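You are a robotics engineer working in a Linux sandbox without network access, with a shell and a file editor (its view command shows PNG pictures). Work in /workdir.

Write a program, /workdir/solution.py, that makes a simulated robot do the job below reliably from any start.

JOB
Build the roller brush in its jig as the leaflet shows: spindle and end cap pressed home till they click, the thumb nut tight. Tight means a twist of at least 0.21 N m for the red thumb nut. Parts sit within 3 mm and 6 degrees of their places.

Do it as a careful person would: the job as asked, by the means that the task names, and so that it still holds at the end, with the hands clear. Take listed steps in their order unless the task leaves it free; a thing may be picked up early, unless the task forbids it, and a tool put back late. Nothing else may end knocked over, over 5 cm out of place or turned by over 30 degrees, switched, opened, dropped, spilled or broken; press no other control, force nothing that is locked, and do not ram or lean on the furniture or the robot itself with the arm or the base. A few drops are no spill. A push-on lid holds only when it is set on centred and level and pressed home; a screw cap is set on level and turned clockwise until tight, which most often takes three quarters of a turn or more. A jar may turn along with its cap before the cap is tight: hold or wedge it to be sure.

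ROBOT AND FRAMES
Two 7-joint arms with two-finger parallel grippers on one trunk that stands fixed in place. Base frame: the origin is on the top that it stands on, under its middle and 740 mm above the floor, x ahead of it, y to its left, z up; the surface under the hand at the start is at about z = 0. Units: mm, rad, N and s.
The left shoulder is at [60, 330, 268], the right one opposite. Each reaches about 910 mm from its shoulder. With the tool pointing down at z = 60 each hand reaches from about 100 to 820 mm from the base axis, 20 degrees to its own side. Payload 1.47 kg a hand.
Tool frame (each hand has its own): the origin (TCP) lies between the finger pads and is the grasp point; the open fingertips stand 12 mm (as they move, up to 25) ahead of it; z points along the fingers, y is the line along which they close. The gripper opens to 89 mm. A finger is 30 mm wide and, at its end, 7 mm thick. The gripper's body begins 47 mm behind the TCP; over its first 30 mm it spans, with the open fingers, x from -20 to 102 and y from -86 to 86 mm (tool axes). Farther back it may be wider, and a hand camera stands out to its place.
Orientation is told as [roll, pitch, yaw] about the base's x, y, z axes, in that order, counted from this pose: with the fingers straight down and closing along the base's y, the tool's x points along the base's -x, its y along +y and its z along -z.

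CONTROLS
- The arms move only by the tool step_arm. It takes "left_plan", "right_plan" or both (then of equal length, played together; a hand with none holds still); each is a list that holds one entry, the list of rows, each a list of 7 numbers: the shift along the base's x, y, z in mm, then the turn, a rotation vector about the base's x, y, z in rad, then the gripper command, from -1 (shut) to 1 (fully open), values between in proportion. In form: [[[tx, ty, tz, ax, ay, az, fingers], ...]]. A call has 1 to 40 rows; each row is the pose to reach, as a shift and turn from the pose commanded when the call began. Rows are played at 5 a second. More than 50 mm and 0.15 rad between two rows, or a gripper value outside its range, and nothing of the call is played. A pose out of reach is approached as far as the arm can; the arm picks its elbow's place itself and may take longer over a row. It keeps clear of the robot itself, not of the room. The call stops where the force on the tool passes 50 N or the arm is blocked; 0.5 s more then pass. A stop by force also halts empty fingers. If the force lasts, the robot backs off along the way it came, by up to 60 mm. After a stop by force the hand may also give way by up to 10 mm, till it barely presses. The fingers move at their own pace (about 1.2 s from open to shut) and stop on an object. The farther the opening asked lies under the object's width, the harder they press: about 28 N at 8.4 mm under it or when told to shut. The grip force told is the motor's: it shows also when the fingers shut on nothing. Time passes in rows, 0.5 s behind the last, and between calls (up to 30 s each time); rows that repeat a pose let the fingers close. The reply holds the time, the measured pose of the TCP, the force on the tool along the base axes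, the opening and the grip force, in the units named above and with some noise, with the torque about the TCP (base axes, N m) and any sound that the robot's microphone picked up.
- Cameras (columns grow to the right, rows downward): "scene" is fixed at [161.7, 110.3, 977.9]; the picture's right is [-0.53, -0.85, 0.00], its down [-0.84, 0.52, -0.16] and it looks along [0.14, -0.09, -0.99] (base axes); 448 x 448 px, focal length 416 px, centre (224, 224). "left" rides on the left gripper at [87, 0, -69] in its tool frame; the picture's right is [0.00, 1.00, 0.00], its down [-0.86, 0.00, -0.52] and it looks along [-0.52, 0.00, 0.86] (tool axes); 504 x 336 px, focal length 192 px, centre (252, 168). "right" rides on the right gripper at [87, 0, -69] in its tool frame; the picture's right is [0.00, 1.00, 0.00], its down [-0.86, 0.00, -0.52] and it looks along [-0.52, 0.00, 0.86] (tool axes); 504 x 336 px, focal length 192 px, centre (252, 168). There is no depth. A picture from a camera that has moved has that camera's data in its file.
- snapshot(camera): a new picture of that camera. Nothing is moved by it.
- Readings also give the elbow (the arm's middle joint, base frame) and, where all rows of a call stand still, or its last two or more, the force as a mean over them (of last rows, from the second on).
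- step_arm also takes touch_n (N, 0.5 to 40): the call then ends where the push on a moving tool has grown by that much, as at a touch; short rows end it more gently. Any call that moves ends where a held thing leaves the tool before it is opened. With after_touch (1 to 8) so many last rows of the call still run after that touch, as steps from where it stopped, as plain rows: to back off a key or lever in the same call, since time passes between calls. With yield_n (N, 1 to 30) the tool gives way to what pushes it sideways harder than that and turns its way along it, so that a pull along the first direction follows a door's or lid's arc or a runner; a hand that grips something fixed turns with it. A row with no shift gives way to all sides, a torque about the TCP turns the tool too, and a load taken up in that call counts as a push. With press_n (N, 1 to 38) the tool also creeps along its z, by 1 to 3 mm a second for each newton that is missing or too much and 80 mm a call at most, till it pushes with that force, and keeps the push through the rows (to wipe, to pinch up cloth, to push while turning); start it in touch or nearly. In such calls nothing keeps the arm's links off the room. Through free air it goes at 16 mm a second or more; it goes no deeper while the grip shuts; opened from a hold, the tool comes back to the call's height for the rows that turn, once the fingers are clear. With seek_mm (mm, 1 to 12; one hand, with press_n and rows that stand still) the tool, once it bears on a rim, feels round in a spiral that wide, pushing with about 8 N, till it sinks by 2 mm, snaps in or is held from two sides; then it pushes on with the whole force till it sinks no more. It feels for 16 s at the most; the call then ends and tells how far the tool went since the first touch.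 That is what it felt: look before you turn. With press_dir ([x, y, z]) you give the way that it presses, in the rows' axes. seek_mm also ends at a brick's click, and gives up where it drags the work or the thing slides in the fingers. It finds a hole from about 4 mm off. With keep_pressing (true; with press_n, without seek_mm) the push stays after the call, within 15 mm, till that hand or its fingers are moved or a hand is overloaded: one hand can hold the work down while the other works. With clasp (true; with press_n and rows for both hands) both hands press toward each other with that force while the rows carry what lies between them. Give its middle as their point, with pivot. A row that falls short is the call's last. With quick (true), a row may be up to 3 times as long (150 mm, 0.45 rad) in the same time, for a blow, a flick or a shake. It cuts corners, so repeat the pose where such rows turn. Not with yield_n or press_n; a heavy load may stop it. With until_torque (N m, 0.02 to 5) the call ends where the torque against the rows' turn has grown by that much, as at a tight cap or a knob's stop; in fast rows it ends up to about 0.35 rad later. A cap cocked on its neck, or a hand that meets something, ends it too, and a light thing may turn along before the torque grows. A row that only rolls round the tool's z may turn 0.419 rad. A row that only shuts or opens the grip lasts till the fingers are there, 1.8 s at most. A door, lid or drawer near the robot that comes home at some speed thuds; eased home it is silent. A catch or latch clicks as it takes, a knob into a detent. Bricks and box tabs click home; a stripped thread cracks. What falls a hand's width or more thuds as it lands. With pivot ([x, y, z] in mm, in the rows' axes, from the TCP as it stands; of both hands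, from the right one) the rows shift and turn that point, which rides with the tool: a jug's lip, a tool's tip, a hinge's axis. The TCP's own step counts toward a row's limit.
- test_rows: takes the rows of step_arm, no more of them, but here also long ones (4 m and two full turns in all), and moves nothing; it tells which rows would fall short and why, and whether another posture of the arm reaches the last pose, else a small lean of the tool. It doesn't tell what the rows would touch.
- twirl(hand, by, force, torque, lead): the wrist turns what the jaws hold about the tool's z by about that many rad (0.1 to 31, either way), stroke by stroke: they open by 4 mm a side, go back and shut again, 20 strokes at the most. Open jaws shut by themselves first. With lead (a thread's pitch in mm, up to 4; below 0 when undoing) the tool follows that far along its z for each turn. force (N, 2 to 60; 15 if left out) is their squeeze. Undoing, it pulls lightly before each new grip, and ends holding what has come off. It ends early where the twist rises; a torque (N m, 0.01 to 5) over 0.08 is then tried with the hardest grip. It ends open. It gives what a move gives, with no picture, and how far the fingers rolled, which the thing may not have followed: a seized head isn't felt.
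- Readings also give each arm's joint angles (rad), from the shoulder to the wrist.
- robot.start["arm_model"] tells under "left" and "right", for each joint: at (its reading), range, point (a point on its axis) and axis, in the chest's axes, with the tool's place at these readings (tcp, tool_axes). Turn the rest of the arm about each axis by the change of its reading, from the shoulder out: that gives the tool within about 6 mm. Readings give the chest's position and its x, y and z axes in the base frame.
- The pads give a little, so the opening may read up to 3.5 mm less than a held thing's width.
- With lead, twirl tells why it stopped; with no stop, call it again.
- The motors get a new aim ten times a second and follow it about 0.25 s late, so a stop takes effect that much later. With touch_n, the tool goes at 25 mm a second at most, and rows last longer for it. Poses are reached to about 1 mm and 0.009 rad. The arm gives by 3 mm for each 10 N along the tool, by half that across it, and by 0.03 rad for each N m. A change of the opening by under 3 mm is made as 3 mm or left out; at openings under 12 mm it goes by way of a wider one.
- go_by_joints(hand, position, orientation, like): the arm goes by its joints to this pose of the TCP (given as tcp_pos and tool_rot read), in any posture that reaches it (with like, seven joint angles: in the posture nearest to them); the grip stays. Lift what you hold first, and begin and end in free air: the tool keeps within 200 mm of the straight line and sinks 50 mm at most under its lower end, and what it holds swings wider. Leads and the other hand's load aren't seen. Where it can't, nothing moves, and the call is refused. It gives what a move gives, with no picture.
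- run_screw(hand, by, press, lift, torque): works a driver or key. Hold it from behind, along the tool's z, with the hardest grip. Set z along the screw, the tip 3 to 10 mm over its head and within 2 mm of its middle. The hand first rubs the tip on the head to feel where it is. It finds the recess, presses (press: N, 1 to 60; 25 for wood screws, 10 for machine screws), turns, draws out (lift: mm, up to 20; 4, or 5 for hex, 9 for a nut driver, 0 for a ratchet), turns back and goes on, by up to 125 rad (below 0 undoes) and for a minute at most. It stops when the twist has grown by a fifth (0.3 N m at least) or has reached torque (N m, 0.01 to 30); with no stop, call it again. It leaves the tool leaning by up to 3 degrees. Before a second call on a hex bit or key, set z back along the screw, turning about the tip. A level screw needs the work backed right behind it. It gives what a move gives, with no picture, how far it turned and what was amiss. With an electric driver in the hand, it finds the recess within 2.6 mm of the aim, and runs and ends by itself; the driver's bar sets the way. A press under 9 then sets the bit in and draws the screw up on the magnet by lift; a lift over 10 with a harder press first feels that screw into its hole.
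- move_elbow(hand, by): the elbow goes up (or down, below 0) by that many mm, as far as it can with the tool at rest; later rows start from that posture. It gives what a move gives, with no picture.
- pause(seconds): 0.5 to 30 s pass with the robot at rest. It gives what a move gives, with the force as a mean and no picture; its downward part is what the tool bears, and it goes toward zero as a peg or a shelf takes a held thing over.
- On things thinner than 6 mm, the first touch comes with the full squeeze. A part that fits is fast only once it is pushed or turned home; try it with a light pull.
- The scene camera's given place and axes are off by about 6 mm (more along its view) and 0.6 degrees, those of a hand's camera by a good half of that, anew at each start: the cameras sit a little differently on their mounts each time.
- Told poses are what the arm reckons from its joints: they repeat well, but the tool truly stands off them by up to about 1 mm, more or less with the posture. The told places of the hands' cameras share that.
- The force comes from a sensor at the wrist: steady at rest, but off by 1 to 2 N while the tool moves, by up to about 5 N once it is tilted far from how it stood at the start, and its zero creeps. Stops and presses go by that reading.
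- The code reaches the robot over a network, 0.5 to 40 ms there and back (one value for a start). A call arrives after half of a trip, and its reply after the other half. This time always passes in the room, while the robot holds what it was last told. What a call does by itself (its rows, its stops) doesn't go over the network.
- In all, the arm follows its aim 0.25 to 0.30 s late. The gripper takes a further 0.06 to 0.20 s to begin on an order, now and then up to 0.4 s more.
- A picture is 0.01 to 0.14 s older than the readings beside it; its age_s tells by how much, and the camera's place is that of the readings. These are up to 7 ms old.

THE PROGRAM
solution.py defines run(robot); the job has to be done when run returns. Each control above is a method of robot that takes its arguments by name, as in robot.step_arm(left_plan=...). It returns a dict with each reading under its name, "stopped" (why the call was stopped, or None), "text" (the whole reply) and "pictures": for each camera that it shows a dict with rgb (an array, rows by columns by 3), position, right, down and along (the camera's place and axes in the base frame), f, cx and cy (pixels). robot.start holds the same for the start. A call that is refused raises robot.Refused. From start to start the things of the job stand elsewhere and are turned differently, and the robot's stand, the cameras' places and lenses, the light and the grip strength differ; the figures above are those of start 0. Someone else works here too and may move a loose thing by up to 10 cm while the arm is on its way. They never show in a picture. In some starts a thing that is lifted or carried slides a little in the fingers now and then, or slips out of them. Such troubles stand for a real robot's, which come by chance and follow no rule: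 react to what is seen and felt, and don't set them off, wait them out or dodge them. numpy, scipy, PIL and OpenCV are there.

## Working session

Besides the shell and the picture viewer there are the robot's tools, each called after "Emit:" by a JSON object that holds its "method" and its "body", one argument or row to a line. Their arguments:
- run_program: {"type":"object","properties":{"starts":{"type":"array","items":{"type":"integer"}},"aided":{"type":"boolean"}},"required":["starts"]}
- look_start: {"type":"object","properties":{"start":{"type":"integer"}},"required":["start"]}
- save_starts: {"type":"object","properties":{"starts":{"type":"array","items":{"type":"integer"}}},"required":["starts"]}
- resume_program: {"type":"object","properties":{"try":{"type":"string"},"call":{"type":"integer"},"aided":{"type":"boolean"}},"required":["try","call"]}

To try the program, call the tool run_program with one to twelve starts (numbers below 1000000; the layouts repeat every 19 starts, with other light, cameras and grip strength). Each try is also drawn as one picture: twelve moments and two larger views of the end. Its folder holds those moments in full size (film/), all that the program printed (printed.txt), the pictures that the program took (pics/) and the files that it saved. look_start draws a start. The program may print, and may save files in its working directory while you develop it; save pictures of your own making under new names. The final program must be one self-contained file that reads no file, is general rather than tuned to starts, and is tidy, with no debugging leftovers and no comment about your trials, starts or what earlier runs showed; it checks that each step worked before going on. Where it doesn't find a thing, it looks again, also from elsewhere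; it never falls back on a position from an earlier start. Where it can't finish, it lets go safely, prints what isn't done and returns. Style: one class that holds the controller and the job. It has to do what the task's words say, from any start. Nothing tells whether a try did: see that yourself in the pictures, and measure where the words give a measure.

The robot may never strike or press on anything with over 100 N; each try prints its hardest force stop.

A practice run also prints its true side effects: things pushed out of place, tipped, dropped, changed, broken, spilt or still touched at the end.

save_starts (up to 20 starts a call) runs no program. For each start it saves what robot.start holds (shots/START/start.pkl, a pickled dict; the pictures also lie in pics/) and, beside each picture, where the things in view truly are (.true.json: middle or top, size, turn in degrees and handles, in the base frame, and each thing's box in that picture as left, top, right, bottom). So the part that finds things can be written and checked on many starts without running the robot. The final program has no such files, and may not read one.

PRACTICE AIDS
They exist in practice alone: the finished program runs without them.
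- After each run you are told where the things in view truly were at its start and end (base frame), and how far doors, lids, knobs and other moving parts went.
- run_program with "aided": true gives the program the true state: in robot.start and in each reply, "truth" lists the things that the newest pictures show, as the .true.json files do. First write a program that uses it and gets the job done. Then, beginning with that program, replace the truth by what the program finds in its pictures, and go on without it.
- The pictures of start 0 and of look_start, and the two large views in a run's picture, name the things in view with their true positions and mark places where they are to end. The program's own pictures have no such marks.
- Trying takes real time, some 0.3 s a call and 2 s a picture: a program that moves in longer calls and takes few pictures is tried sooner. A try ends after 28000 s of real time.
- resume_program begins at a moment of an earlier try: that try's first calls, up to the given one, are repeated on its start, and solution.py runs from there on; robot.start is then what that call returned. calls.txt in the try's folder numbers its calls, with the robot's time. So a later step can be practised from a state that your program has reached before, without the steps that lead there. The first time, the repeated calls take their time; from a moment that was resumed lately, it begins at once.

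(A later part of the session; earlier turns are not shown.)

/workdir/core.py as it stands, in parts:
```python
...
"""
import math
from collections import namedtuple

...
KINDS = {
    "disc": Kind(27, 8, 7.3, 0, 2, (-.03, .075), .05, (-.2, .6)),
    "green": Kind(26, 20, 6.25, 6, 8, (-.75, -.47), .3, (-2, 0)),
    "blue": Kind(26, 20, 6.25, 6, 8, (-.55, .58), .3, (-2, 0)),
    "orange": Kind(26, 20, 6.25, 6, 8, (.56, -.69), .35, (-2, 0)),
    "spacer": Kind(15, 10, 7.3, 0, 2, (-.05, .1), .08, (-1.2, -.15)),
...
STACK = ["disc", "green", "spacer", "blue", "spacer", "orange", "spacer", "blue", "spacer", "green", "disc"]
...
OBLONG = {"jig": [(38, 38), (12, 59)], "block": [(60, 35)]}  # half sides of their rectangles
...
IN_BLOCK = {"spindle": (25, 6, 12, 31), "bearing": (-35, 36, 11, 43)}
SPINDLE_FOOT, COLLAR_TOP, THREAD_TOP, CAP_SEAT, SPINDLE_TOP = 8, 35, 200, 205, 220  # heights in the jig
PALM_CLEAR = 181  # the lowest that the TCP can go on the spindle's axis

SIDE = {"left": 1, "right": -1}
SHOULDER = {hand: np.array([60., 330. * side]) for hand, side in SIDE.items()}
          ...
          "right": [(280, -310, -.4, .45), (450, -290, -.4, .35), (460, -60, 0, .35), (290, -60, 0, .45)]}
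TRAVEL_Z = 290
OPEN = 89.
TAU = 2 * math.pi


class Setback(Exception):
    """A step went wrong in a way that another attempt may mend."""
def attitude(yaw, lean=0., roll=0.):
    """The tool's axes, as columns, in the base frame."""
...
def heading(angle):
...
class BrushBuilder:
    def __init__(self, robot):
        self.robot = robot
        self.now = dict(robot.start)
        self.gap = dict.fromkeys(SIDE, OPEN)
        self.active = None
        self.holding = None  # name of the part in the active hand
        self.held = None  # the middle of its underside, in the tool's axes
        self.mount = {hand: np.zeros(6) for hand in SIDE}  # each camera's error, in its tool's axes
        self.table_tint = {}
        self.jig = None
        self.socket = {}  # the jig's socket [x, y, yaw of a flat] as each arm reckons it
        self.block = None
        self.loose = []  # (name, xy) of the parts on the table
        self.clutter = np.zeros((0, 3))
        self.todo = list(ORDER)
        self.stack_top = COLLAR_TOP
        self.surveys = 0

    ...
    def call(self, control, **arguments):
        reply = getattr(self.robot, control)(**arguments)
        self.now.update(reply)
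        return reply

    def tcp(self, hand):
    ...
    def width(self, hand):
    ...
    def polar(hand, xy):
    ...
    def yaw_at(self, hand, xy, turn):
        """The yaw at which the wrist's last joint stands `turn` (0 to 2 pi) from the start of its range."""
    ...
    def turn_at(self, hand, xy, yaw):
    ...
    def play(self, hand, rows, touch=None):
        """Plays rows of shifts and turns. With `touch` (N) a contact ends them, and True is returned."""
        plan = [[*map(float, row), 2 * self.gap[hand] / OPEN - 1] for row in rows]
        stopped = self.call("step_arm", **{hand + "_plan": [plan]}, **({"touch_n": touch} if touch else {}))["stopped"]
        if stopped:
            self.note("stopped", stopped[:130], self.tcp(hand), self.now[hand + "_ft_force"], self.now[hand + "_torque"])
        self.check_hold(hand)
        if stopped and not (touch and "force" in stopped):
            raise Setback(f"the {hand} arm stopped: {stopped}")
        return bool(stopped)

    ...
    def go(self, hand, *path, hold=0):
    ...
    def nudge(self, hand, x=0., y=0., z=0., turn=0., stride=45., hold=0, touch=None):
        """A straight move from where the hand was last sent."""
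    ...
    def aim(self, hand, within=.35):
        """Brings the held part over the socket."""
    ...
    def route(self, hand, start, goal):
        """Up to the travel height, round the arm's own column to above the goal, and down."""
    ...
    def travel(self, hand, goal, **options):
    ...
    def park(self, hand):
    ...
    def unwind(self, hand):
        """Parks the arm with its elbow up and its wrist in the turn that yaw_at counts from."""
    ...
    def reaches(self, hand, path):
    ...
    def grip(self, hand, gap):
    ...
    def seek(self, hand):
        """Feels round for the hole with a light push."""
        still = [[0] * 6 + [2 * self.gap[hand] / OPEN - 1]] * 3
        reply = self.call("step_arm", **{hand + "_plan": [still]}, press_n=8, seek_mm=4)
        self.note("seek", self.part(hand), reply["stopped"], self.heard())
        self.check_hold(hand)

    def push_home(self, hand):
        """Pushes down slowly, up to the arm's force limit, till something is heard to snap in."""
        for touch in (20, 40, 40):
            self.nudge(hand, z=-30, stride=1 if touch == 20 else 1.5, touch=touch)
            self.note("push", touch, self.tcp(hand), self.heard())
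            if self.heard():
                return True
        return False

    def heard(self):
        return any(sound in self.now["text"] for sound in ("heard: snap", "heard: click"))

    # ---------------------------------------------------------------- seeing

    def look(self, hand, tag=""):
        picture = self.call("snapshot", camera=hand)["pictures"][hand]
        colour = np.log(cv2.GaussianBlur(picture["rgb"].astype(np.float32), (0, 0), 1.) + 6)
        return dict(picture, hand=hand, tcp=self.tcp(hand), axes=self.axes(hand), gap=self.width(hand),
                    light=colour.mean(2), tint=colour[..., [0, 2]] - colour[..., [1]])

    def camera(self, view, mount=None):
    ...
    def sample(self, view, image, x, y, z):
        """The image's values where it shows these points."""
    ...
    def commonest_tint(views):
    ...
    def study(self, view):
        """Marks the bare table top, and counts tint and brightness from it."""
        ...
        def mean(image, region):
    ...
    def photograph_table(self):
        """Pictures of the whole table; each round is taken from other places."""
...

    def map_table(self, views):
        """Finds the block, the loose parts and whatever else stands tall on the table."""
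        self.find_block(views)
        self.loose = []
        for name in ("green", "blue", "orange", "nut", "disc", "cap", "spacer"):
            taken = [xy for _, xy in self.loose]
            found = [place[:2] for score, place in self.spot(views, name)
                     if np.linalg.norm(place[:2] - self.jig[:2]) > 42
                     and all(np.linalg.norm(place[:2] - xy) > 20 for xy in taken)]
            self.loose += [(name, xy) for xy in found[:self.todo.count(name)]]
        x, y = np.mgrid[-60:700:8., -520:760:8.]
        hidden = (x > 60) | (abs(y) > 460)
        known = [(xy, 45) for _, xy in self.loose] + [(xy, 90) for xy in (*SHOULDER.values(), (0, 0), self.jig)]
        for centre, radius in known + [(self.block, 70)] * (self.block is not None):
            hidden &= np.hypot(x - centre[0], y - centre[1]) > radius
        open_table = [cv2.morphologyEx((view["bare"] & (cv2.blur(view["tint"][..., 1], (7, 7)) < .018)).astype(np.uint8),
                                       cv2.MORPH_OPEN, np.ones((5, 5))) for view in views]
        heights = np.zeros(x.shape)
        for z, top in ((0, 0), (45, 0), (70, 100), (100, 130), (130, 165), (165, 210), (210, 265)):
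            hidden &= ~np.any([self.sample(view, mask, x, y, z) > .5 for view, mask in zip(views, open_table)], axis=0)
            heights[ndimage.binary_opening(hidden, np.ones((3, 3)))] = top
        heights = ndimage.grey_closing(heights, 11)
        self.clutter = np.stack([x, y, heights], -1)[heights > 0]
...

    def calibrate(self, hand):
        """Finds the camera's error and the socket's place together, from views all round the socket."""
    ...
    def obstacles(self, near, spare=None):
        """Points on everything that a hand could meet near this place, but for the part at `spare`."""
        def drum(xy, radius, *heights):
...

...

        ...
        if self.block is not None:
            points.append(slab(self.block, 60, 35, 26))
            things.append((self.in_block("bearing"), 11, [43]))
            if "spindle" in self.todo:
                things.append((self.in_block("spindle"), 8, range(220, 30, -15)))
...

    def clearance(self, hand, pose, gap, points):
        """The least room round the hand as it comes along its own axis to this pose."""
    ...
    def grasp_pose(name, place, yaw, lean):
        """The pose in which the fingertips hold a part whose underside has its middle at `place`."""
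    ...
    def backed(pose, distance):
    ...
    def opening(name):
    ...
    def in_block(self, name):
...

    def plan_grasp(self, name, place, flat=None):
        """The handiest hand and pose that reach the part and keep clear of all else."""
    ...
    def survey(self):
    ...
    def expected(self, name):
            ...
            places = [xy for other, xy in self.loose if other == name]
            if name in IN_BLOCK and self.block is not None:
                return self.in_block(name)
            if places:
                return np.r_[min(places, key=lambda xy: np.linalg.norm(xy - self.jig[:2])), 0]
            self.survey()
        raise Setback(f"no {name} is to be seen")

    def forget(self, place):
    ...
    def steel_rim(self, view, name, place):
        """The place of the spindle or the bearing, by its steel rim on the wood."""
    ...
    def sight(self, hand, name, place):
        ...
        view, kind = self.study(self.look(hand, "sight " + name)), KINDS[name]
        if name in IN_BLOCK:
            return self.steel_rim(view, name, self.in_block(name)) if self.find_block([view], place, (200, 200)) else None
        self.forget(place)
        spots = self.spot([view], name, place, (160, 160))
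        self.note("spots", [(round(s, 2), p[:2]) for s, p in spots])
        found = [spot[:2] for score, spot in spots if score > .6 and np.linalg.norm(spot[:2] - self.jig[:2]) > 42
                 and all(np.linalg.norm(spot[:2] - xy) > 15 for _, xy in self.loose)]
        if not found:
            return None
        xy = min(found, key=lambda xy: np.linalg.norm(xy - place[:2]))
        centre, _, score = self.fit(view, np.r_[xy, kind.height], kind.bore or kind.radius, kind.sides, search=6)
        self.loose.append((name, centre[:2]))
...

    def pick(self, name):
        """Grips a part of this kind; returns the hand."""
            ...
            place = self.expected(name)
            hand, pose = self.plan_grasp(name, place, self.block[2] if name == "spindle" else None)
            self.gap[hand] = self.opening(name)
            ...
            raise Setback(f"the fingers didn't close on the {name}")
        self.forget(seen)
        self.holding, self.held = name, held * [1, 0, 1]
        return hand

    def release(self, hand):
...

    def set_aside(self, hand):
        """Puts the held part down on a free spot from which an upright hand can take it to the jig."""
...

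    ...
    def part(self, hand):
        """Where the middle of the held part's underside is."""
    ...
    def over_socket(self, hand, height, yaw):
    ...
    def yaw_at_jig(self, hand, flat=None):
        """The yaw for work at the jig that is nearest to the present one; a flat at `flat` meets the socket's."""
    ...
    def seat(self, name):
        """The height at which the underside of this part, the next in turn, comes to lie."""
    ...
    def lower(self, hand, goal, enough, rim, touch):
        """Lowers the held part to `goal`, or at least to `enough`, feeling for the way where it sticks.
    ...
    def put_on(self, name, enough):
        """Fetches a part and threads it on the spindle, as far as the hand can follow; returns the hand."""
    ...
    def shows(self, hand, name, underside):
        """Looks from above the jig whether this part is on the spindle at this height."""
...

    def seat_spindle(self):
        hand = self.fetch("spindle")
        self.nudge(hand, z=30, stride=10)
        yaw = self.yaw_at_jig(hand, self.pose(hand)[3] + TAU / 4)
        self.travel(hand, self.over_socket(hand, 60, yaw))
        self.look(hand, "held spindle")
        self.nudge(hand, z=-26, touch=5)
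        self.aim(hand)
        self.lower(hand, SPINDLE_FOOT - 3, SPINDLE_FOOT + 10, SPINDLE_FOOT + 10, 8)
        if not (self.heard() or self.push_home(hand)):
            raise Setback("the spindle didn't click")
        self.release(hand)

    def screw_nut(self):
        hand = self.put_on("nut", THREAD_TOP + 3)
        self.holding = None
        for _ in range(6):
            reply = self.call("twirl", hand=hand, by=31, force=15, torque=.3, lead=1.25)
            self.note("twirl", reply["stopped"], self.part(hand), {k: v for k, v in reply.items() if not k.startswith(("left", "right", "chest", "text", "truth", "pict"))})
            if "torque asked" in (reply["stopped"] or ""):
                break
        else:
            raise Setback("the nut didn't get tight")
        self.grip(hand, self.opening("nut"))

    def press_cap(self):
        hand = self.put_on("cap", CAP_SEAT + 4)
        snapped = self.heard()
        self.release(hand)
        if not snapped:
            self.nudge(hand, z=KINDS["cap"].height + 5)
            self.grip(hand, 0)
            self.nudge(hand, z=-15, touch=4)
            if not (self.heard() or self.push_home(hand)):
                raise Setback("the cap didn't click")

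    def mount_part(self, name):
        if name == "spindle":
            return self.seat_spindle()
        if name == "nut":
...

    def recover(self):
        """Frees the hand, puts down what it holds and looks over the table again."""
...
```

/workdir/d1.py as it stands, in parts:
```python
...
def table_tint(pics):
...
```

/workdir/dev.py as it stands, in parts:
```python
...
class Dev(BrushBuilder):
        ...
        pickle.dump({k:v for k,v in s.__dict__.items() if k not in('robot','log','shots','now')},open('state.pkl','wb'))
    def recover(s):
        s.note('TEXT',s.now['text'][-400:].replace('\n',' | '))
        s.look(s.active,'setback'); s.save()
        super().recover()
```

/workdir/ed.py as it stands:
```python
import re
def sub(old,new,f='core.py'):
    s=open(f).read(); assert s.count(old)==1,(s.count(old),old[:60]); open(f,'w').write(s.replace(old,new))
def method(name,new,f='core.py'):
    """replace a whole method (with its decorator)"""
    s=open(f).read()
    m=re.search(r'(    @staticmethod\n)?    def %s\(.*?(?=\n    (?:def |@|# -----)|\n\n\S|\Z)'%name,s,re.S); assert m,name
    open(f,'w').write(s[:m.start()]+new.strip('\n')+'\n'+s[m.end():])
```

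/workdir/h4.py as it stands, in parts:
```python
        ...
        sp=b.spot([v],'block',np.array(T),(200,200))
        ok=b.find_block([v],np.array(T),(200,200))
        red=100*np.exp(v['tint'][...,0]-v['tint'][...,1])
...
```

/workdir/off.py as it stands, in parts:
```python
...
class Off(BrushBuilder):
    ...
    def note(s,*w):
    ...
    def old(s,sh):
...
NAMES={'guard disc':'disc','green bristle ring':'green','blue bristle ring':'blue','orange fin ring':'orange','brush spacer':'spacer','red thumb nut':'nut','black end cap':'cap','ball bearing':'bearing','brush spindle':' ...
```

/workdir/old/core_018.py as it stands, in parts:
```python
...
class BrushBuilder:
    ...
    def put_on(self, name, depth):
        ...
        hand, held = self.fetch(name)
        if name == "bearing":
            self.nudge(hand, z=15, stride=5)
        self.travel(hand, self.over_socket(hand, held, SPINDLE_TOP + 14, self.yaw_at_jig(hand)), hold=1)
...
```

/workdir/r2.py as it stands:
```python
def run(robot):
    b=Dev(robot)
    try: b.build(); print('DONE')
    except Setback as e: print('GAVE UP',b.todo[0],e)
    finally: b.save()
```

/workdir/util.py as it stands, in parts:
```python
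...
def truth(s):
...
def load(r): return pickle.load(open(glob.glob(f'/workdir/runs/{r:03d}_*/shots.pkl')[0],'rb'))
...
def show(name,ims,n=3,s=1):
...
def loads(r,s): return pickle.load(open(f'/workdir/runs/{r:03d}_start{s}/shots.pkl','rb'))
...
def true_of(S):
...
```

```bash
cd /workdir && cat > p2.py <<'E'
from ed import *
method('find_block','''
    def rod_edges(self, views, xy):
        """How plainly the edges of a rod that stands at this place show."""
        across, heights, found = np.arange(-14., 15), np.arange(50., 200, 3)[:, None], [0.]
        for view in views:
            x, y = xy[:, None] + heading(math.atan2(*(xy - view["position"][:2])[::-1]) + TAU / 4)[:, None] * across
            seen = self.sample(view, view["clear"], x, y, heights).min(1) > .5
            slopes = np.tanh(20 * np.diff(self.sample(view, view["light"], x, y, heights)[seen]))
            found.append(abs(slopes.sum(0)).mean() / max(seen.sum(), 30))
        return sum(found) / len(views)

    def find_block(self, views, near=None):
        """Sets the block's place, with its yaw pointing at the spindle's end; tells whether it was seen."""
        found = [place for score, place in (self.spot(views, "block", near, (150, 150)) if near is not None
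                                            else self.spot(views, "block")) if score > .55]
        if near is not None:
            found = sorted((place for place in found if math.dist(place[:2], near[:2]) < 115),
                           key=lambda place: math.dist(place[:2], near[:2]))
        if not found:
            return False

        def belief(place):
            edges = self.rod_edges(views, place[:2] + IN_BLOCK["spindle"][0] * heading(place[2]))
            before = 0 if self.block is None else math.cos(place[2] - self.block[2])
            return edges * ("spindle" in self.in_store) + .02 * before

        self.block = max((found[0] + [0, 0, turn] for turn in (0, math.pi)), key=belief)
        return True
''')
sub('''        self.block = None
        self.loose''','''        self.block = None
        self.in_store = set(IN_BLOCK)  # what is still in the block
        self.loose''')
sub('''        for name in ("green", "blue", "orange", "nut", "disc", "cap", "spacer"):
''','''        for name in ("green", "blue", "orange", "nut", "disc", "cap", "spacer", "bearing"):
            if name in self.in_store:
                continue
''')
sub('''            things.append((self.in_block("bearing"), 11, [43]))
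            if "spindle" in self.todo:''','''            things.append((self.in_block("bearing"), 11, [43]))
            if "spindle" in self.in_store:''')
sub('''if name in IN_BLOCK and self.block is not None:''','''if name in self.in_store and self.block is not None:''')
sub('''        if name in IN_BLOCK:
            return self.steel_rim(view, name, self.in_block(name)) if self.find_block([view], place, (200, 200)) else None''','''        if name in self.in_store:
            return self.steel_rim(view, name, self.in_block(name)) if self.find_block([view], self.block) else None''')
sub('''        self.forget(seen)
''','''        self.forget(seen)
        self.in_store.discard(name)
''')
method('plan_grasp','''
    def grasps(self, name, place, hands, leans, flat=None):
        """The poses in which these hands could hold a part at `place`, as (cost, hand, pose, room), handiest first."""
        points, choices = self.obstacles(place, spare=place), []
        for hand in hands:
            distance = self.polar(hand, place)[0]
            if math.dist(place[:2], SHOULDER[hand] * [1, -1]) < 150:  # too near the other arm's column
                continue
            turns = np.arange(.3, TAU - .25, TAU / 36)
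            if flat is not None:
                turns = (self.turn_at(hand, place, flat + TAU / 4) + np.arange(6) * TAU / 6) % TAU
            for turn, lean in itertools.product(turns[(turns > .25) & (turns < TAU - .25)], leans):
                wrist = math.hypot(distance + 247 * math.sin(lean) * math.cos(turn), 247 * math.sin(lean) * math.sin(turn))
                if 200 < wrist < 680 and (lean <= 0 or (distance < 420 and wrist < 520)):
                    pose = self.grasp_pose(name, place, self.yaw_at(hand, place, turn), lean)
                    room = self.clearance(hand, pose, self.opening(name), points)
                    cost = (8 * (lean != 0 or hand not in self.socket) + 2 * abs(lean) + .4 * abs(turn - 1.2)
                            + .5 * (hand != self.active) + max(wrist - 560, 240 - wrist, 0) / 20
                            - min(room, 12) / 3 + (10 - 2 * room) * (room < 0))
                    choices.append((cost, hand, pose, room))
        return sorted(choices, key=lambda choice: choice[0])

    def reachable(self, choices, least_room, lead_in=()):
        """The first of these choices, as (hand, pose), that the arm can reach, or None."""
        tried = []
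        for cost, hand, pose, room in choices:
            if room < least_room or any(hand == other and np.abs(pose - failed)[3:].max() < .2 for other, failed in tried):
                continue
            start = lead_in[-1] if lead_in else self.pose(hand)
            if self.reaches(hand, [*lead_in, *self.route(hand, start, self.backed(pose, 90)), pose]):
                self.note("plan", hand, pose.round(2), "turn %.1f room %.1f cost %.1f" % (self.turn_at(hand, pose, pose[3]), room, cost))
                return hand, pose
            tried.append((hand, pose))
        return None

    def plan_grasp(self, name, place):
        """The handiest hand and pose that reach the part and keep clear of all else."""
        if name == "spindle":
            choices = self.grasps(name, place, self.socket, (0,), self.block[2])
        else:
            choices = self.grasps(name, place, SIDE, LEANS)
        plan = self.reachable(choices, -15)
        if plan is None:
            raise Setback(f"no hand reaches the {name}")
        return plan
''')
sub('''self.plan_grasp(name, place, self.block[2] if name == "spindle" else None)''','''self.plan_grasp(name, place)''')
sub('''import math
''','''import itertools
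import math
''')
sub('''TRAVEL_Z = 290
''','''TRAVEL_Z = 290
LEANS = (0, -.36, .45, .8)
''')
method('set_aside','''
    def free_spots(self, name, near):
        """Free spots on the table from which an upright hand can take a part to the jig, nearest first."""
        spots = [np.array([x, y, 0.]) for x in range(130, 470, 20) for y in range(-320, 600, 20)]
        for spot in sorted(spots, key=lambda spot: math.dist(spot[:2], near[:2])):
            takers = [hand for hand in self.socket if 250 < self.polar(hand, spot)[0] < 600]
            if takers and np.linalg.norm(self.obstacles(spot)[:, :2] - spot[:2], axis=1).min() > KINDS[name].radius + 18:
                if any(room > 8 for *_, room in self.grasps(name, spot, takers, (0,))):
                    yield spot

    def set_aside(self, hand):
        """Puts the held part down where it can be taken upright."""
        name, start = self.holding, self.pose(hand)
        away = self.backed(start, 90 * (start[2] < 100))
        lean = min(LEANS, key=lambda lean: abs(lean - start[4]))
        for spot in self.free_spots(name, start):
            plan = self.reachable(self.grasps(name, spot, [hand], (lean,)), 6, [away])
            if plan:
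                break
        else:
            raise Setback(f"there is no room to put the {name} down")
        self.note("aside", spot)
        pose = np.r_[spot - attitude(*plan[1][3:]) @ self.held, plan[1][3:]]
        self.go(hand, away, *self.route(hand, away, self.backed(pose, 90)), self.backed(pose, 20))
        self.nudge(hand, *(pose[:3] - self.tcp(hand) - [0, 0, 2]), touch=4)
        self.release(hand)
        self.loose.append((name, spot[:2]))
        self.go(hand, self.backed(self.pose(hand), 90))
''')
sub('''**({"touch_n": touch} if touch else {}))''','''**({"touch_n": touch} if touch and touch < FORCE_LIMIT else {}))''')
sub('''OPEN = 89.
''','''OPEN = 89.
FORCE_LIMIT = 50
''')
sub('''        for touch in (20, 40, 40):
            self.nudge(hand, z=-30, stride=1 if touch == 20 else 1.5, touch=touch)''','''        for touch in (20, 38, FORCE_LIMIT, FORCE_LIMIT):
            self.nudge(hand, z=-32, stride=.8, touch=touch)''')
sub('''        if name in IN_BLOCK:
            self.nudge(hand, z=15, stride=5)''','''        if name == "bearing":
            self.nudge(hand, z=15, stride=5)''')
E
python3 p2.py; cat > h7.py <<'E'
from off import *
for st in (0,1,2,4,9,17,8,12,13,14,11,10):
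    S=pickle.load(open(f'runs/021_start{st}/state.pkl','rb'))
    b=Off(True); b.__dict__.update(S); b.in_store=set(IN_BLOCK)
    t=[t for t in truth(st) if t['name']=='brush spindle'][0]; T=np.array(t['centre'][:2]); yaw=np.radians(t['yaw'])
    out=[]
    for s in [s for s in loads(21,st) if s['tag']=='sight spindle'][:3]:
        b.mount[s['hand']]=s['mount']
        v=b.study(b.view(s)); b.block=None
        b.find_block([v],np.r_[T-25*heading(yaw),0])
        out.append('%.2f/%.2f %s'%(b.rod_edges([v],T),b.rod_edges([v],T-50*heading(yaw)),(b.in_block('spindle')[:2]-T).round()))
    print(st,out)
S=pickle.load(open(f'runs/021_start10/state.pkl','rb')); b=Off(True); b.__dict__.update(S); b.in_store={'bearing'}; b.active='right'
b.block=np.array([495,-122,np.radians(-101)])
for c in b.grasps('bearing',b.in_block('bearing'),SIDE,LEANS)[:3]: print(c)
E
python3 h7.py; grep -B3 "plan spindle" runs/021_start10/log.txt | cut -c1-100 | tail -5;  grep -A3 "plan spindle" runs/021_start10/log.txt | cut -c1-100 | tail -4
```

```text
0 ['0.19/0.09 [ 3. -2.]', '0.18/0.11 [ 3. -2.]', '0.21/0.08 [ 3. -2.]']
1 ['0.23/0.06 [ 3. -2.]', '0.30/0.14 [3. 2.]', '0.23/0.06 [ 3. -2.]']
2 ['0.34/0.10 [ 2. -2.]', '0.33/0.11 [-2. -2.]', '0.35/0.09 [ 2. -2.]']
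4 ['0.31/0.04 [ 3. -2.]', '0.22/0.07 [3. 2.]', '0.32/0.04 [ 3. -2.]']
9 ['0.25/0.05 [ 2. -2.]', '0.21/0.09 [2. 2.]', '0.24/0.06 [ 2. -2.]']
17 ['0.21/0.10 [ 1. -2.]', '0.20/0.12 [ 1. -2.]', '0.16/0.09 [ 1. -2.]']
8 ['0.13/0.08 [3. 2.]', '0.18/0.07 [-1. -2.]', '0.26/0.21 [3. 2.]']
12 ['0.34/0.09 [ 2. -2.]', '0.29/0.11 [ 2. -2.]']
13 ['0.21/0.11 [ 6. -2.]']
14 ['0.25/0.13 [3. 2.]']
11 ['0.33/0.10 [ 2. -2.]', '0.34/0.11 [ 2. -2.]']
10 ['0.21/0.12 [ 3. -2.]', '0.18/0.15 [ 3. -2.]', '0.22/0.10 [ 3. -2.]']
(np.float64(-1.5385166102942565), 'right', array([501.67831484, -87.64304858,  61.98888889,  -1.54347064,   0.        ]), np.float64(5.629944933275965))
(np.float64(-1.513602061045114), 'right', array([501.67831484, -87.64304858,  61.98888889,   0.02732568,   0.        ]), np.float64(5.411366672896023))
(np.float64(-0.8548473350159993), 'right', array([501.67831484, -87.64304858,  61.98888889,  -1.71800357,   0.        ]), np.float64(3.7883766176805125))
 106.0 fit [ 414.41 -344.16] off [-4.59  7.84] r 11.64 yaw 0.0 score 0.07 res 0.088
 128.3 map [ 496.        -124.           1.3962634] [('green', [290.0, 5.0]), ('green', [532.0, 315.
 128.3 plan spindle right [500.34 -99.38 178.1   -1.22   0.  ] turn 1.7 room -3.4 cost 18.1
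 137.7 fit [ 490.54 -147.91] off [-1.46  4.09] r 12.88 yaw 60.0 score 0.28 res 0.046
 137.7 plan spindle right [ 492.   -152.    178.1    -0.17    0.  ] turn 0.6 room 10.6 cost -3.3
 137.7 plan spindle right [ 492.   -152.    178.1    -0.17    0.  ] turn 0.6 room 10.6 cost -3.3
 140.6 fit [ 490.95 -147.25] off [-0.71  1.37] r 12.83 yaw 0.0 score 0.30 res 0.045
 144.0 fit [ 490.67 -147.13] off [-0.28  0.12] r 12.82 yaw 60.0 score 0.39 res 0.035
 145.4 gripped spindle 11.9 [  0.49   0.63 171.5 ] [ 491.1  -147.5   177.5    -0.17    0.  ]
```

```bash
cd /workdir && cat > p3.py <<'E'
from ed import *
sub('''        self.in_store = set(IN_BLOCK)  # what is still in the block
''','')
sub('''("spindle" in self.in_store) + .02''','''("spindle" in self.todo) + .02''')
sub('''        for name in ("green", "blue", "orange", "nut", "disc", "cap", "spacer", "bearing"):
            if name in self.in_store:
                continue
''','''        for name in ["green", "blue", "orange", "nut", "disc", "cap", "spacer"] + ["bearing"] * (self.todo[0] == "bearing"):
''')
sub('''            if "spindle" in self.in_store:''','''            if "spindle" in self.todo:''')
sub('''            if name in self.in_store and self.block is not None:
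                return self.in_block(name)
            if places:
                return np.r_[min(places, key=lambda xy: np.linalg.norm(xy - self.jig[:2])), 0]
''','''            if places:
                return np.r_[min(places, key=lambda xy: math.dist(xy, self.jig[:2])), 0]
            if name in IN_BLOCK and self.block is not None:
                return self.in_block(name)
''')
sub('''        if name in self.in_store:
''','''        if place[2] > 0:
''')
sub('''        self.in_store.discard(name)
''','')
method('screw_nut','''
    def screw_nut(self):
        """Screws the nut down; it counts as tight once a fresh grip at its seat can hardly turn it."""
        hand = self.put_on("nut", THREAD_TOP + 3)
        self.holding, tight = None, False
        for _ in range(8):
            reply = self.call("twirl", hand=hand, by=6 if tight else 31, force=15, torque=NUT_TORQUE, lead=0 if tight else NUT_PITCH)
            self.note("twirl", reply["stopped"], self.part(hand), reply["fingers rolled"], reply["strokes"])
            stopped = "torque asked" in (reply["stopped"] or "")
            self.gap[hand] = self.opening("nut")
            if tight and stopped:
                return
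            tight = stopped
            self.nudge(hand, z=self.stack_top + 1 - self.part(hand)[2] if tight else max(self.stack_top - self.part(hand)[2], 0))
            self.aim(hand)
        raise Setback("the nut didn't get tight")
''')
sub('''PALM_CLEAR =''','''NUT_PITCH, NUT_TORQUE = 1.25, .3
PALM_CLEAR =''')
E
python3 p3.py; cat >> dev.py <<'E'
    def go(s,hand,*a,**k):
        try: super().go(hand,*a,**k)
        finally:
            e=np.array(s.now[hand+'_elbow']); 
            if e[2]<470: s.note('ELBOW',hand,e,s.pose(hand).round(2),s.now[hand+'_joint angles'])
E
cat > h8.py <<'E'
from off import *
import re,sys
def th(s): t=s['truth']; return t['things'] if isinstance(t,dict) else t
for d in sorted(glob.glob(f'runs/{sys.argv[1]}_*')):
    G=[l for l in open(d+'/log.txt') if 'gripped' in l]; E=[]
    for s in pickle.load(open(d+'/shots.pkl','rb')):
        if s['tag'].startswith('held') and s['truth']:
            name=s['tag'].split()[1]
            g=[l for l in G if float(l.split()[0])<s['time']][-1]
            held=np.array(re.search(r'\[(.*?)\]',g).group(1).split(),float)*[1,0,1]
            place=s['tcp']+s['axes']@held
            t=[x for x in th(s) if NAMES.get(x['name'])==name and abs(x['foot_top_z'][0]-place[2])<25 and math.dist(x['centre'][:2],place[:2])<20]
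            if not t: print(d,name,'not seen'); continue
            e=(np.array(t[0]['centre'])-place-[0,0,KINDS[name].height/2])@s['axes']; E.append(e)
            if abs(e).max()>2 or t[0]['tilt']>2: print(d,name,s['time'],e.round(1),t[0]['tilt'])
    if E: print(d[5:],len(E),np.mean(E,0).round(1),np.std(E,0).round(1))
E
python3 h8.py 021
cat > h9.py <<'E'
from off import *
S=pickle.load(open(f'runs/021_start10/state.pkl','rb')); b=Off(False); b.__dict__.update(S)
V=[b.study(b.view(s)) for s in loads(21,10) if s['tag']=='survey']
for k in (1,2,3): print([(round(s,2),p[:2]) for s,p in b.spot(V[-8*k:][:8],'bearing')[:4]])
E
python3 h9.py
```

```text
021_start0 15 [-0.9  0.1 -0.1] [0.5 0.3 0.3]
021_start1 10 [-0.7 -0.  -0.2] [0.7 0.2 0.3]
021_start10 13 [-0.6  0.   0.1] [0.7 0.3 0.2]
021_start11 9 [-0.5  0.2 -0. ] [1.  0.4 0.4]
021_start12 15 [-1.1 -0.  -0.1] [0.5 0.4 0.4]
021_start13 15 [ 0.2 -0.1  0. ] [0.6 0.4 0.3]
runs/021_start14 cap 589.9 [-2.1  0.1  0.2] 0
021_start14 15 [-0.7 -0.1 -0.2] [0.7 0.3 0.3]
021_start2 15 [-0.5  0.  -0.1] [0.8 0.2 0.4]
021_start8 15 [ 0.1  0.1 -0.1] [0.8 0.3 0.3]
[(0.96, array([ 312.5, -122.5])), (0.9, array([ 330. , -177.5])), (0.72, array([390., -20.])), (0.69, array([330.,  35.]))]
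[(0.93, array([ 312.5, -122.5])), (0.91, array([ 330. , -177.5])), (0.65, array([390., -20.])), (0.63, array([360. ,  57.5]))]
[(0.96, array([ 312.5, -122.5])), (0.91, array([ 330. , -177.5])), (0.72, array([390. , -17.5])), (0.7, array([392.5,  37.5]))]
```

```bash
cd /workdir && cat > h10.py <<'E'
from off import *
import re,sys,collections
def th(s): t=s['truth']; return t['things'] if isinstance(t,dict) else t
K=collections.defaultdict(list)
for d in sorted(glob.glob(f'runs/{sys.argv[1]}_*')):
    G=[l for l in open(d+'/log.txt') if 'gripped' in l]; E={'left':[],'right':[]}; P={'left':[],'right':[]}
    St=pickle.load(open(d+'/state.pkl','rb')); SH=pickle.load(open(d+'/shots.pkl','rb'))
    for s in SH:
        if s['tag'].startswith('held') and s['truth']:
            name=s['tag'].split()[1]; h=s['hand']
            g=[l for l in G if float(l.split()[0])<s['time']][-1]
            held=np.array(re.search(r'\[(.*?)\]',g).group(1).split(),float)*[1,0,1]
            place=s['tcp']+s['axes']@held
            t=[x for x in th(s) if NAMES.get(x['name'])==name and abs(x['foot_top_z'][0]-place[2])<25 and math.dist(x['centre'][:2],place[:2])<20]
            if not t: continue
            so=St['socket'][h][:2]; ts=np.round(so/10)*10
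            e=np.r_[np.array(t[0]['centre'][:2])-ts-(place[:2]-so),0]@s['axes']; E[h].append(e[:2]); K[name].append(e[:2])
    for h in E:
        if len(E[h])>1: print(d[5:],h,len(E[h]),'socket err',(St['socket'][h][:2]-ts).round(1),'aim err',np.mean(E[h],0).round(1),np.std(E[h],0).round(1))
for k,v in K.items(): print(k,len(v),np.mean(v,0).round(2),np.std(v,0).round(2))
E
python3 h10.py 021
```

```text
021_start0 right 15 socket err [-0.7 -0.1] aim err [-0.3 -0.2] [0.5 0.3]
021_start1 left 7 socket err [-0.2 -0.6] aim err [-0.4 -0.1] [0.4 0.2]
021_start1 right 3 socket err [ 0.4 -0.3] aim err [-0.4 -0.2] [0.5 0.3]
021_start10 left 8 socket err [-0.4 -0.8] aim err [-0.4 -0.3] [0.4 0.4]
021_start10 right 5 socket err [ 0.8 -0.1] aim err [-0.7  0.1] [0.3 0.2]
021_start11 left 6 socket err [0.2 0.3] aim err [-0.3  0.1] [0.6 0.2]
021_start11 right 3 socket err [-0.9 -0.2] aim err [-1.1 -0. ] [0.4 0.3]
021_start12 left 3 socket err [-0.2 -0.4] aim err [-0.4 -0. ] [0.6 0.3]
021_start12 right 12 socket err [-0.4  0.7] aim err [-0.6  0.4] [0.4 0.3]
021_start13 left 6 socket err [0.5 0.5] aim err [0.  0.2] [0.3 0.6]
021_start13 right 9 socket err [0.3 0.3] aim err [-0.   0.1] [0.7 0.3]
021_start14 left 15 socket err [-0.6 -0.5] aim err [-0.3  0.3] [0.6 0.4]
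021_start2 left 8 socket err [-0.2  0.5] aim err [-0.2  0.5] [0.5 0.2]
021_start2 right 7 socket err [-0.8 -0. ] aim err [-0.2 -0.3] [0.8 0.3]
021_start8 left 9 socket err [1.  0.3] aim err [-0.3 -0.3] [0.6 0.3]
021_start8 right 6 socket err [-0.   0.1] aim err [-0.4 -0.1] [0.6 0.3]
spindle 9 [ 0.25 -0.07] [0.95 0.23]
disc 16 [-0.65 -0.04] [0.42 0.33]
green 16 [-0.27  0.04] [0.39 0.48]
spacer 35 [-0.63  0.07] [0.39 0.44]
blue 18 [0.   0.01] [0.46 0.25]
orange 9 [0.03 0.32] [0.23 0.46]
nut 7 [ 0.07 -0.29] [0.45 0.4 ]
bearing 6 [-0.46  0.11] [0.25 0.59]
cap 6 [-0.86  0.  ] [0.53 0.42]
```

```bash
cd /workdir && cat > h11.py <<'E'
from off import *
import collections
lo=collections.defaultdict(list);hi=collections.defaultdict(list)
for st in range(19):
    S=survey(st); b=Off(True)
    V=[b.old(s) for s in S]
    for h in SIDE: b.table_tint[h]=b.commonest_tint([v for v in V if v['hand']==h])
    V=[b.study(v) for v in V]; T=true_of(S); jig=b.spot(V,'jig')[0][1]
    taken=[]
    for name in ["green", "blue", "orange", "nut", "disc", "cap", "spacer","bearing"]:
        P=[t['centre'][:2] for t in T if NAMES.get(t['name'])==name and name!='bearing']
        f=[(s,p) for s,p in b.spot(V,name) if math.dist(p[:2],jig[:2])>42 and all(math.dist(p[:2],q)>20 for q in taken)]
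        tr=[s for s,p in f if any(math.dist(p[:2],q)<12 for q in P)]; fa=[(round(s,2),st,p[:2].tolist(),round(math.dist(p[:2],jig[:2]))) for s,p in f if not any(math.dist(p[:2],q)<12 for q in P)]
        lo[name]+=[(round(s,2),st) for s in tr]; hi[name]+=fa; taken+=P
for n in hi: print(n,sorted(lo[n])[:3],sorted(hi[n])[::-1][:4])
E
python3 h11.py
```

```text
green [(0.52, 14), (0.85, 4), (0.89, 13)] []
blue [(0.65, 18), (0.69, 16), (0.83, 11)] [(0.32, 14, [262.5, -387.5], 702)]
orange [(0.78, 4), (0.81, 11), (0.82, 0)] []
nut [(0.64, 5), (0.66, 1), (0.71, 14)] [(0.55, 11, [307.5, 407.5], 348)]
disc [(0.91, 6), (0.91, 16), (0.93, 3)] [(0.59, 2, [570.0, 40.0], 212), (0.58, 13, [557.5, 77.5], 276), (0.57, 18, [550.0, -67.5], 301), (0.56, 5, [497.5, -347.5], 564)]
cap [(0.82, 13), (0.85, 12), (0.89, 5)] [(0.55, 6, [400.0, -420.0], 534), (0.51, 3, [392.5, -362.5], 524), (0.46, 0, [315.0, 452.5], 446), (0.43, 1, [300.0, -427.5], 544)]
spacer [(0.62, 11), (0.77, 4), (0.8, 2)] [(0.72, 2, [360.0, 60.0], 48), (0.69, 15, [357.5, 55.0], 47), (0.65, 9, [512.5, -300.0], 523), (0.64, 3, [25.0, -20.0], 380)]
bearing [] [(0.79, 14, [357.5, 247.5], 61), (0.73, 14, [410.0, 757.5], 452), (0.71, 4, [265.0, 210.0], 54), (0.7, 14, [375.0, 757.5], 450)]
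```

```bash
cd /workdir && cat > p4.py <<'E'
from ed import *
sub('''        self.now.update(reply)
        return reply''','''        self.now.update(reply)
        self.clicked |= "heard: snap" in reply["text"] or "heard: click" in reply["text"]
        return reply''')
s=open('core.py').read()
i=s.index('    def heard(self):'); j=s.index('    # ---------------------------------------------------------------- seeing')
s=s[:i]+s[j:]
s=s.replace('self.heard()','self.clicked')
open('core.py','w').write(s)
sub('''        self.held = None  #''','''        self.clicked = False
        self.held = None  #''')
sub('''        self.clutter = np.zeros((0, 3))
''','''        self.mirages = []  # places where a closer look showed no part
        self.clutter = np.zeros((0, 3))
''')
method('push_home','''
    def push_home(self, hand, name):
        """Pushes down slowly, at last up to the arm's force limit, till the part is heard to click."""
        for touch in (20, 38, FORCE_LIMIT, FORCE_LIMIT):
            if not self.clicked:
                self.nudge(hand, z=-32, stride=.8, touch=touch)
                self.note("push", touch, self.tcp(hand), self.clicked)
        if not self.clicked:
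            raise Setback(f"the {name} didn't click")
''')
sub('''    def map_table(self, views):''','''    def on_jig(self, xy):
        along, across = (abs((xy[:2] - self.jig[:2]) @ heading(self.jig[2] + turn)) for turn in (0, TAU / 4))
        return any(along < length + 4 and across < width + 4 for length, width in OBLONG["jig"])

    def candidates(self, views, name, least, *region):
        """Where these pictures show a part of this kind that isn't known yet, likeliest first."""
        found = [(score - .3 * any(math.dist(place[:2], xy) < 12 for xy in self.mirages), place[:2])
                 for score, place in self.spot(views, name, *region) if score > least and not self.on_jig(place)
                 and all(math.dist(place[:2], xy) > 18 for _, xy in self.loose)]
        self.note("spots", name, [(round(s, 2), p.round().tolist()) for s, p in found[:5]])
        return [xy for _, xy in sorted(found, key=lambda item: -item[0])]

    def map_table(self, views):''')
sub('''            taken = [xy for _, xy in self.loose]
            found = [place[:2] for score, place in self.spot(views, name)
                     if np.linalg.norm(place[:2] - self.jig[:2]) > 42
                     and all(np.linalg.norm(place[:2] - xy) > 20 for xy in taken)]
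''','''            found = self.candidates(views, name, .85 if name == "bearing" else .3)
''')
sub('''        spots = self.spot([view], name, place, (160, 160))
        self.note("spots", [(round(s, 2), p[:2]) for s, p in spots])
        found = [spot[:2] for score, spot in spots if score > .6 and np.linalg.norm(spot[:2] - self.jig[:2]) > 42
                 and all(np.linalg.norm(spot[:2] - xy) > 15 for _, xy in self.loose)]
        if not found:
            return None
        xy = min(found, key=lambda xy: np.linalg.norm(xy - place[:2]))
''','''        found = self.candidates([view], name, .6, place, (130, 130))
        xy = next((xy for xy in found if math.dist(xy, place[:2]) < 15), None)
        if xy is None:
            self.mirages.append(place[:2])
            if not found:
                return None
            xy = found[0]
''')
method('seat_spindle','''
    def seat_spindle(self):
        hand = self.pick("spindle")
        self.nudge(hand, z=30, stride=10)
        yaw = self.yaw_at_jig(hand, self.pose(hand)[3] + TAU / 4)
        self.travel(hand, self.over_socket(hand, 60, yaw))
        self.look(hand, "held spindle")
        self.nudge(hand, z=-26, touch=5)
        self.aim(hand)
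        self.lower(hand, SPINDLE_FOOT - 3, SPINDLE_FOOT + 10, SPINDLE_FOOT + 10, 8)
        self.push_home(hand, "spindle")
        self.release(hand)

    def put_back(self, hand):
        """Stands the held spindle in the block again."""
        self.travel(hand, self.taken_at + [0, 0, 35, 0, 0])
        self.nudge(hand, z=-36, touch=5)
        if self.tcp(hand)[2] > self.taken_at[2] + 8:
            self.seek(hand)
        self.release(hand)
''')
sub('''        self.holding, self.held = name, held * [1, 0, 1]
''','''        self.holding, self.held, self.taken_at = name, held * [1, 0, 1], self.pose(hand)
''')
sub('''        self.mount = {''','''        self.taken_at = None  # the pose in which it was gripped
        self.mount = {''')
method('press_cap','''
    def press_cap(self):
        hand = self.put_on("cap", CAP_SEAT + 4)
        self.release(hand)
        if not self.clicked:
            self.nudge(hand, z=KINDS["cap"].height + 5)
            self.grip(hand, 0)
            self.nudge(hand, z=-15, touch=4)
            self.push_home(hand, "cap")
''')
sub('''    def mount_part(self, name):
''','''    def mount_part(self, name):
        self.clicked = False
''')
s=open('core.py').read()
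i=s.index('    def recover(self):')
s=s[:i]+'''    # ---------------------------------------------------------------- the job

    def find_jig(self):
        """Maps the table and has each arm that reaches the jig measure its socket."""
        views = self.photograph_table()
        found = self.spot(views, "jig")
        if not found or found[0][0] < .68:
            raise Setback("the jig isn't to be seen")
        self.jig = found[0][1]
        self.map_table(views)
        for hand in ("right", "left"):
            if self.polar(hand, self.jig)[0] < 620:
                self.calibrate(hand)
        if not self.socket:
            raise Setback("the jig's socket isn't to be seen")
        self.map_table(views)

    def let_go(self):
        """Draws the working hand back, puts down what it holds and parks it."""
        hand = self.active
        if hand is None:
            return
        if not self.holding:
            self.grip(hand, max(self.gap[hand], self.width(hand) + 12))
        if self.tcp(hand)[2] < TRAVEL_Z - 60:
            self.go(hand, self.backed(self.pose(hand), 60))
        if self.holding == "spindle":
            self.put_back(hand)
        elif self.holding:
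            self.set_aside(hand)
        self.park(hand)

    def recover(self, name):
        """Clears up after a setback; tells whether the part has come to its place all the same."""
        hand = self.active
        over_jig = hand in self.socket and math.dist(self.tcp(hand)[:2], self.socket[hand][:2]) < 12
        dropped_there = over_jig and not self.holding and name in STACK + ["bearing"]
        self.let_go()
        self.unwind(hand)
        if dropped_there and self.shows(hand, name, self.seat(name)):
            return True
        if self.socket:
            self.survey()
        return False

    def build(self):
        for hand in SIDE:
            self.nudge(hand, z=340 - self.tcp(hand)[2])
        for hand in SIDE:
            self.unwind(hand)
        setbacks = 0
        while self.todo:
            name = self.todo[0]
            try:
                if not self.socket:
                    self.find_jig()
                self.mount_part(name)
            except Setback as setback:
                print(f"Setback: {setback}.")
                self.note("SETBACK", setback)
                setbacks += 1
                if setbacks > 4:
                    raise
                if not self.recover(name):
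                    continue
            self.stack_top += KINDS[name].height * (name != "spindle")
            self.todo.pop(0)
            setbacks = 0
        self.park(self.active)
'''
open('core.py','w').write(s)
s=open('dev.py').read().replace("def recover(s):","def recover(s,name):").replace("super().recover()","return super().recover(name)").replace("s.look(s.active,'setback')","s.look(s.active or 'left','setback')")
open('dev.py','w').write(s)
E
python3 p4.py; cat core.py dev.py r2.py > solution.py; python3 -c "import solution"; cat > h12.py <<'E'
from off import *
import time
# offline check of the set-aside planner with true layouts
for st in range(19):
    S=survey(st); b=Off(True)
    V=[b.old(s) for s in S]
    for h in SIDE: b.table_tint[h]=b.commonest_tint([v for v in V if v['hand']==h])
    V=[b.study(v) for v in V]; b.jig=b.spot(V,'jig')[0][1]; b.map_table(V)
    b.socket={h:np.r_[b.jig[:2],0] for h in SIDE if b.polar(h,b.jig)[0]<620}; b.active='left'
    out=['jigyaw %.1f'%b.jig[2]]
    c=b.grasps('spindle',b.in_block('spindle'),b.socket,(0,),b.block[2])[0]; out.append('spindle room %.0f'%c[3])
    b.todo=b.todo[1:]
    c=b.grasps('bearing',b.in_block('bearing'),SIDE,LEANS)[0]; out.append('bearing %.1f %.0f'%(c[2][4],c[3]))
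    for n,xy in list(b.loose):
        p=np.r_[xy,0]; c=b.grasps(n,p,SIDE,LEANS)
        if not c: out.append(f'{n} {xy.round()} NONE'); continue
        cost,h,pose,room=c[0]
        if room<2: out.append(f'{n} {xy.round()} room {room:.0f}')
        if pose[4]!=0 or h not in b.socket:
            keep=b.loose; b.forget(p); t=time.time(); got=None
            for k,spot in enumerate(b.free_spots(n,pose)):
                if any(r>6 for *_,r in b.grasps(n,spot,[h],(pose[4],))): got=spot; break
            b.loose=keep
            out.append(f'{n} {xy.round()} {h[0]} {pose[4]} -> {None if got is None else got[:2]} {time.time()-t:.0f}s')
    print(st,' | '.join(out))
E
python3 h12.py
```

```text
0 jigyaw 0.0 | spindle room 72 | bearing 0.0 11 | orange [112. 208.] l 0.45 -> [130. 180.] 0s | cap [ 128. -210.] r 0.45 -> [ 150. -200.] 0s | spacer [ 505. -110.] r -0.36 -> [ 450. -120.] 0s | spacer [115.  48.] l 0.8 -> [150.  40.] 0s
1 jigyaw 0.0 | spindle room 61 | bearing 0.0 11 | green [ 35. 208.] l 0.8 -> [150. 160.] 0s | blue [182. 318.] l 0.8 -> [310. 300.] 0s | spacer [155. 225.] l 0.45 -> [170. 220.] 0s | spacer [ 448. -162.] l -0.36 -> [430. -60.] 2s
2 jigyaw 0.0 | spindle room 17 | bearing 0.0 11
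3 jigyaw 0.0 | spindle room 30 | bearing 0.0 11 | blue [518. 180.] l -0.36 -> [430.  60.] 1s | orange [520. 310.] l -0.36 -> [450. 380.] 0s | disc [522.  70.] r -0.36 -> [450.  60.] 0s | disc [102. 190.] l 0.45 -> [130. 180.] 0s | spacer [415. 195.] room 1 | spacer [415. 195.] l -0.36 -> [430. 220.] 0s
4 jigyaw 0.0 | spindle room 41 | bearing 0.0 11 | green [215. 388.] l 0.45 -> [290. 440.] 0s | green [60. 75.] r -0.36 -> [210.  20.] 1s | cap [318. 158.] room -5 | spacer [135.   5.] l -0.36 -> [150.   0.] 0s
5 jigyaw 0.0 | spindle room 31 | bearing 0.0 11 | nut [112.  58.] l 0.45 -> [130.  80.] 0s | disc [155. 418.] l -0.36 -> [230. 520.] 0s | cap [ 158. -195.] room 2 | spacer [112. -38.] l -0.36 -> [150. -40.] 0s
6 jigyaw 0.0 | spindle room 17 | bearing 0.0 11 | orange [258. 345.] l -0.36 -> [310. 400.] 0s
7 jigyaw 0.0 | spindle room 15 | bearing 0.0 11 | nut [75.  2.] r 0.8 -> [150.   0.] 0s | cap [ 535. -160.] r -0.36 -> [ 330. -160.] 1s | spacer [165. 282.] l 0.8 -> [190. 240.] 0s
8 jigyaw 0.0 | spindle room 42 | bearing 0.0 11 | blue [122. 245.] l 0.8 -> [170. 220.] 0s | spacer [118. -58.] l 0.45 -> [130. -80.] 0s
9 jigyaw 0.0 | spindle room 48 | bearing 0.0 11 | green [110. 448.] l -0.36 -> [310. 360.] 1s | blue [198. 470.] l -0.36 -> [230. 520.] 0s | spacer [420.  80.] r -0.36 -> [410.  80.] 0s | spacer [ 285. -125.] l -0.36 -> [ 290. -100.] 1s
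10 jigyaw 0.0 | spindle room 7 | bearing 0.0 2 | green [290.   8.] l -0.36 -> [270.   0.] 0s
11 jigyaw 0.0 | spindle room 38 | bearing 0.0 11 | spacer [112.  62.] l 0.45 -> [130.  80.] 0s | spacer [  68. -242.] room 1 | spacer [  68. -242.] r 0.8 -> [ 130. -180.] 0s | spacer [ 430. -232.] room 2 | spacer [ 430. -232.] r -0.36 -> [ 350. -140.] 1s
12 jigyaw 0.0 | spindle room 25 | bearing 0.0 8 | spacer [ 150. -265.] r 0.8 -> [ 190. -240.] 0s
13 jigyaw 0.0 | spindle room 31 | bearing 0.0 11 | nut [ 178. -342.] r 0.8 -> [ 310. -320.] 0s | cap [ 442. -322.] r -0.36 -> [ 450. -300.] 0s | spacer [490.   2.] l -0.36 -> [450.   0.] 0s | spacer [  62. -195.] r 0.45 -> [ 130. -180.] 0s
14 jigyaw 0.0 | spindle room 56 | bearing 0.0 11 | green [172. 438.] l 0.45 -> [210. 540.] 0s | nut [182. 205.] r 0.0 -> [230. 140.] 0s | spacer [492. 208.] l -0.36 -> [450. 200.] 0s
15 jigyaw 0.0 | spindle room -6 | bearing 0.0 11
16 jigyaw 0.0 | spindle room 1 | bearing 0.0 11 | spacer [202. 368.] l 0.45 -> [210. 240.] 0s
17 jigyaw 0.0 | spindle room 15 | bearing 0.0 11 | spacer [245. -60.] room 1
18 jigyaw 0.0 | spindle room -8 | bearing 0.0 11 | green [140. 238.] l 0.8 -> [190. 240.] 0s | blue [540. 385.] room 1
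```

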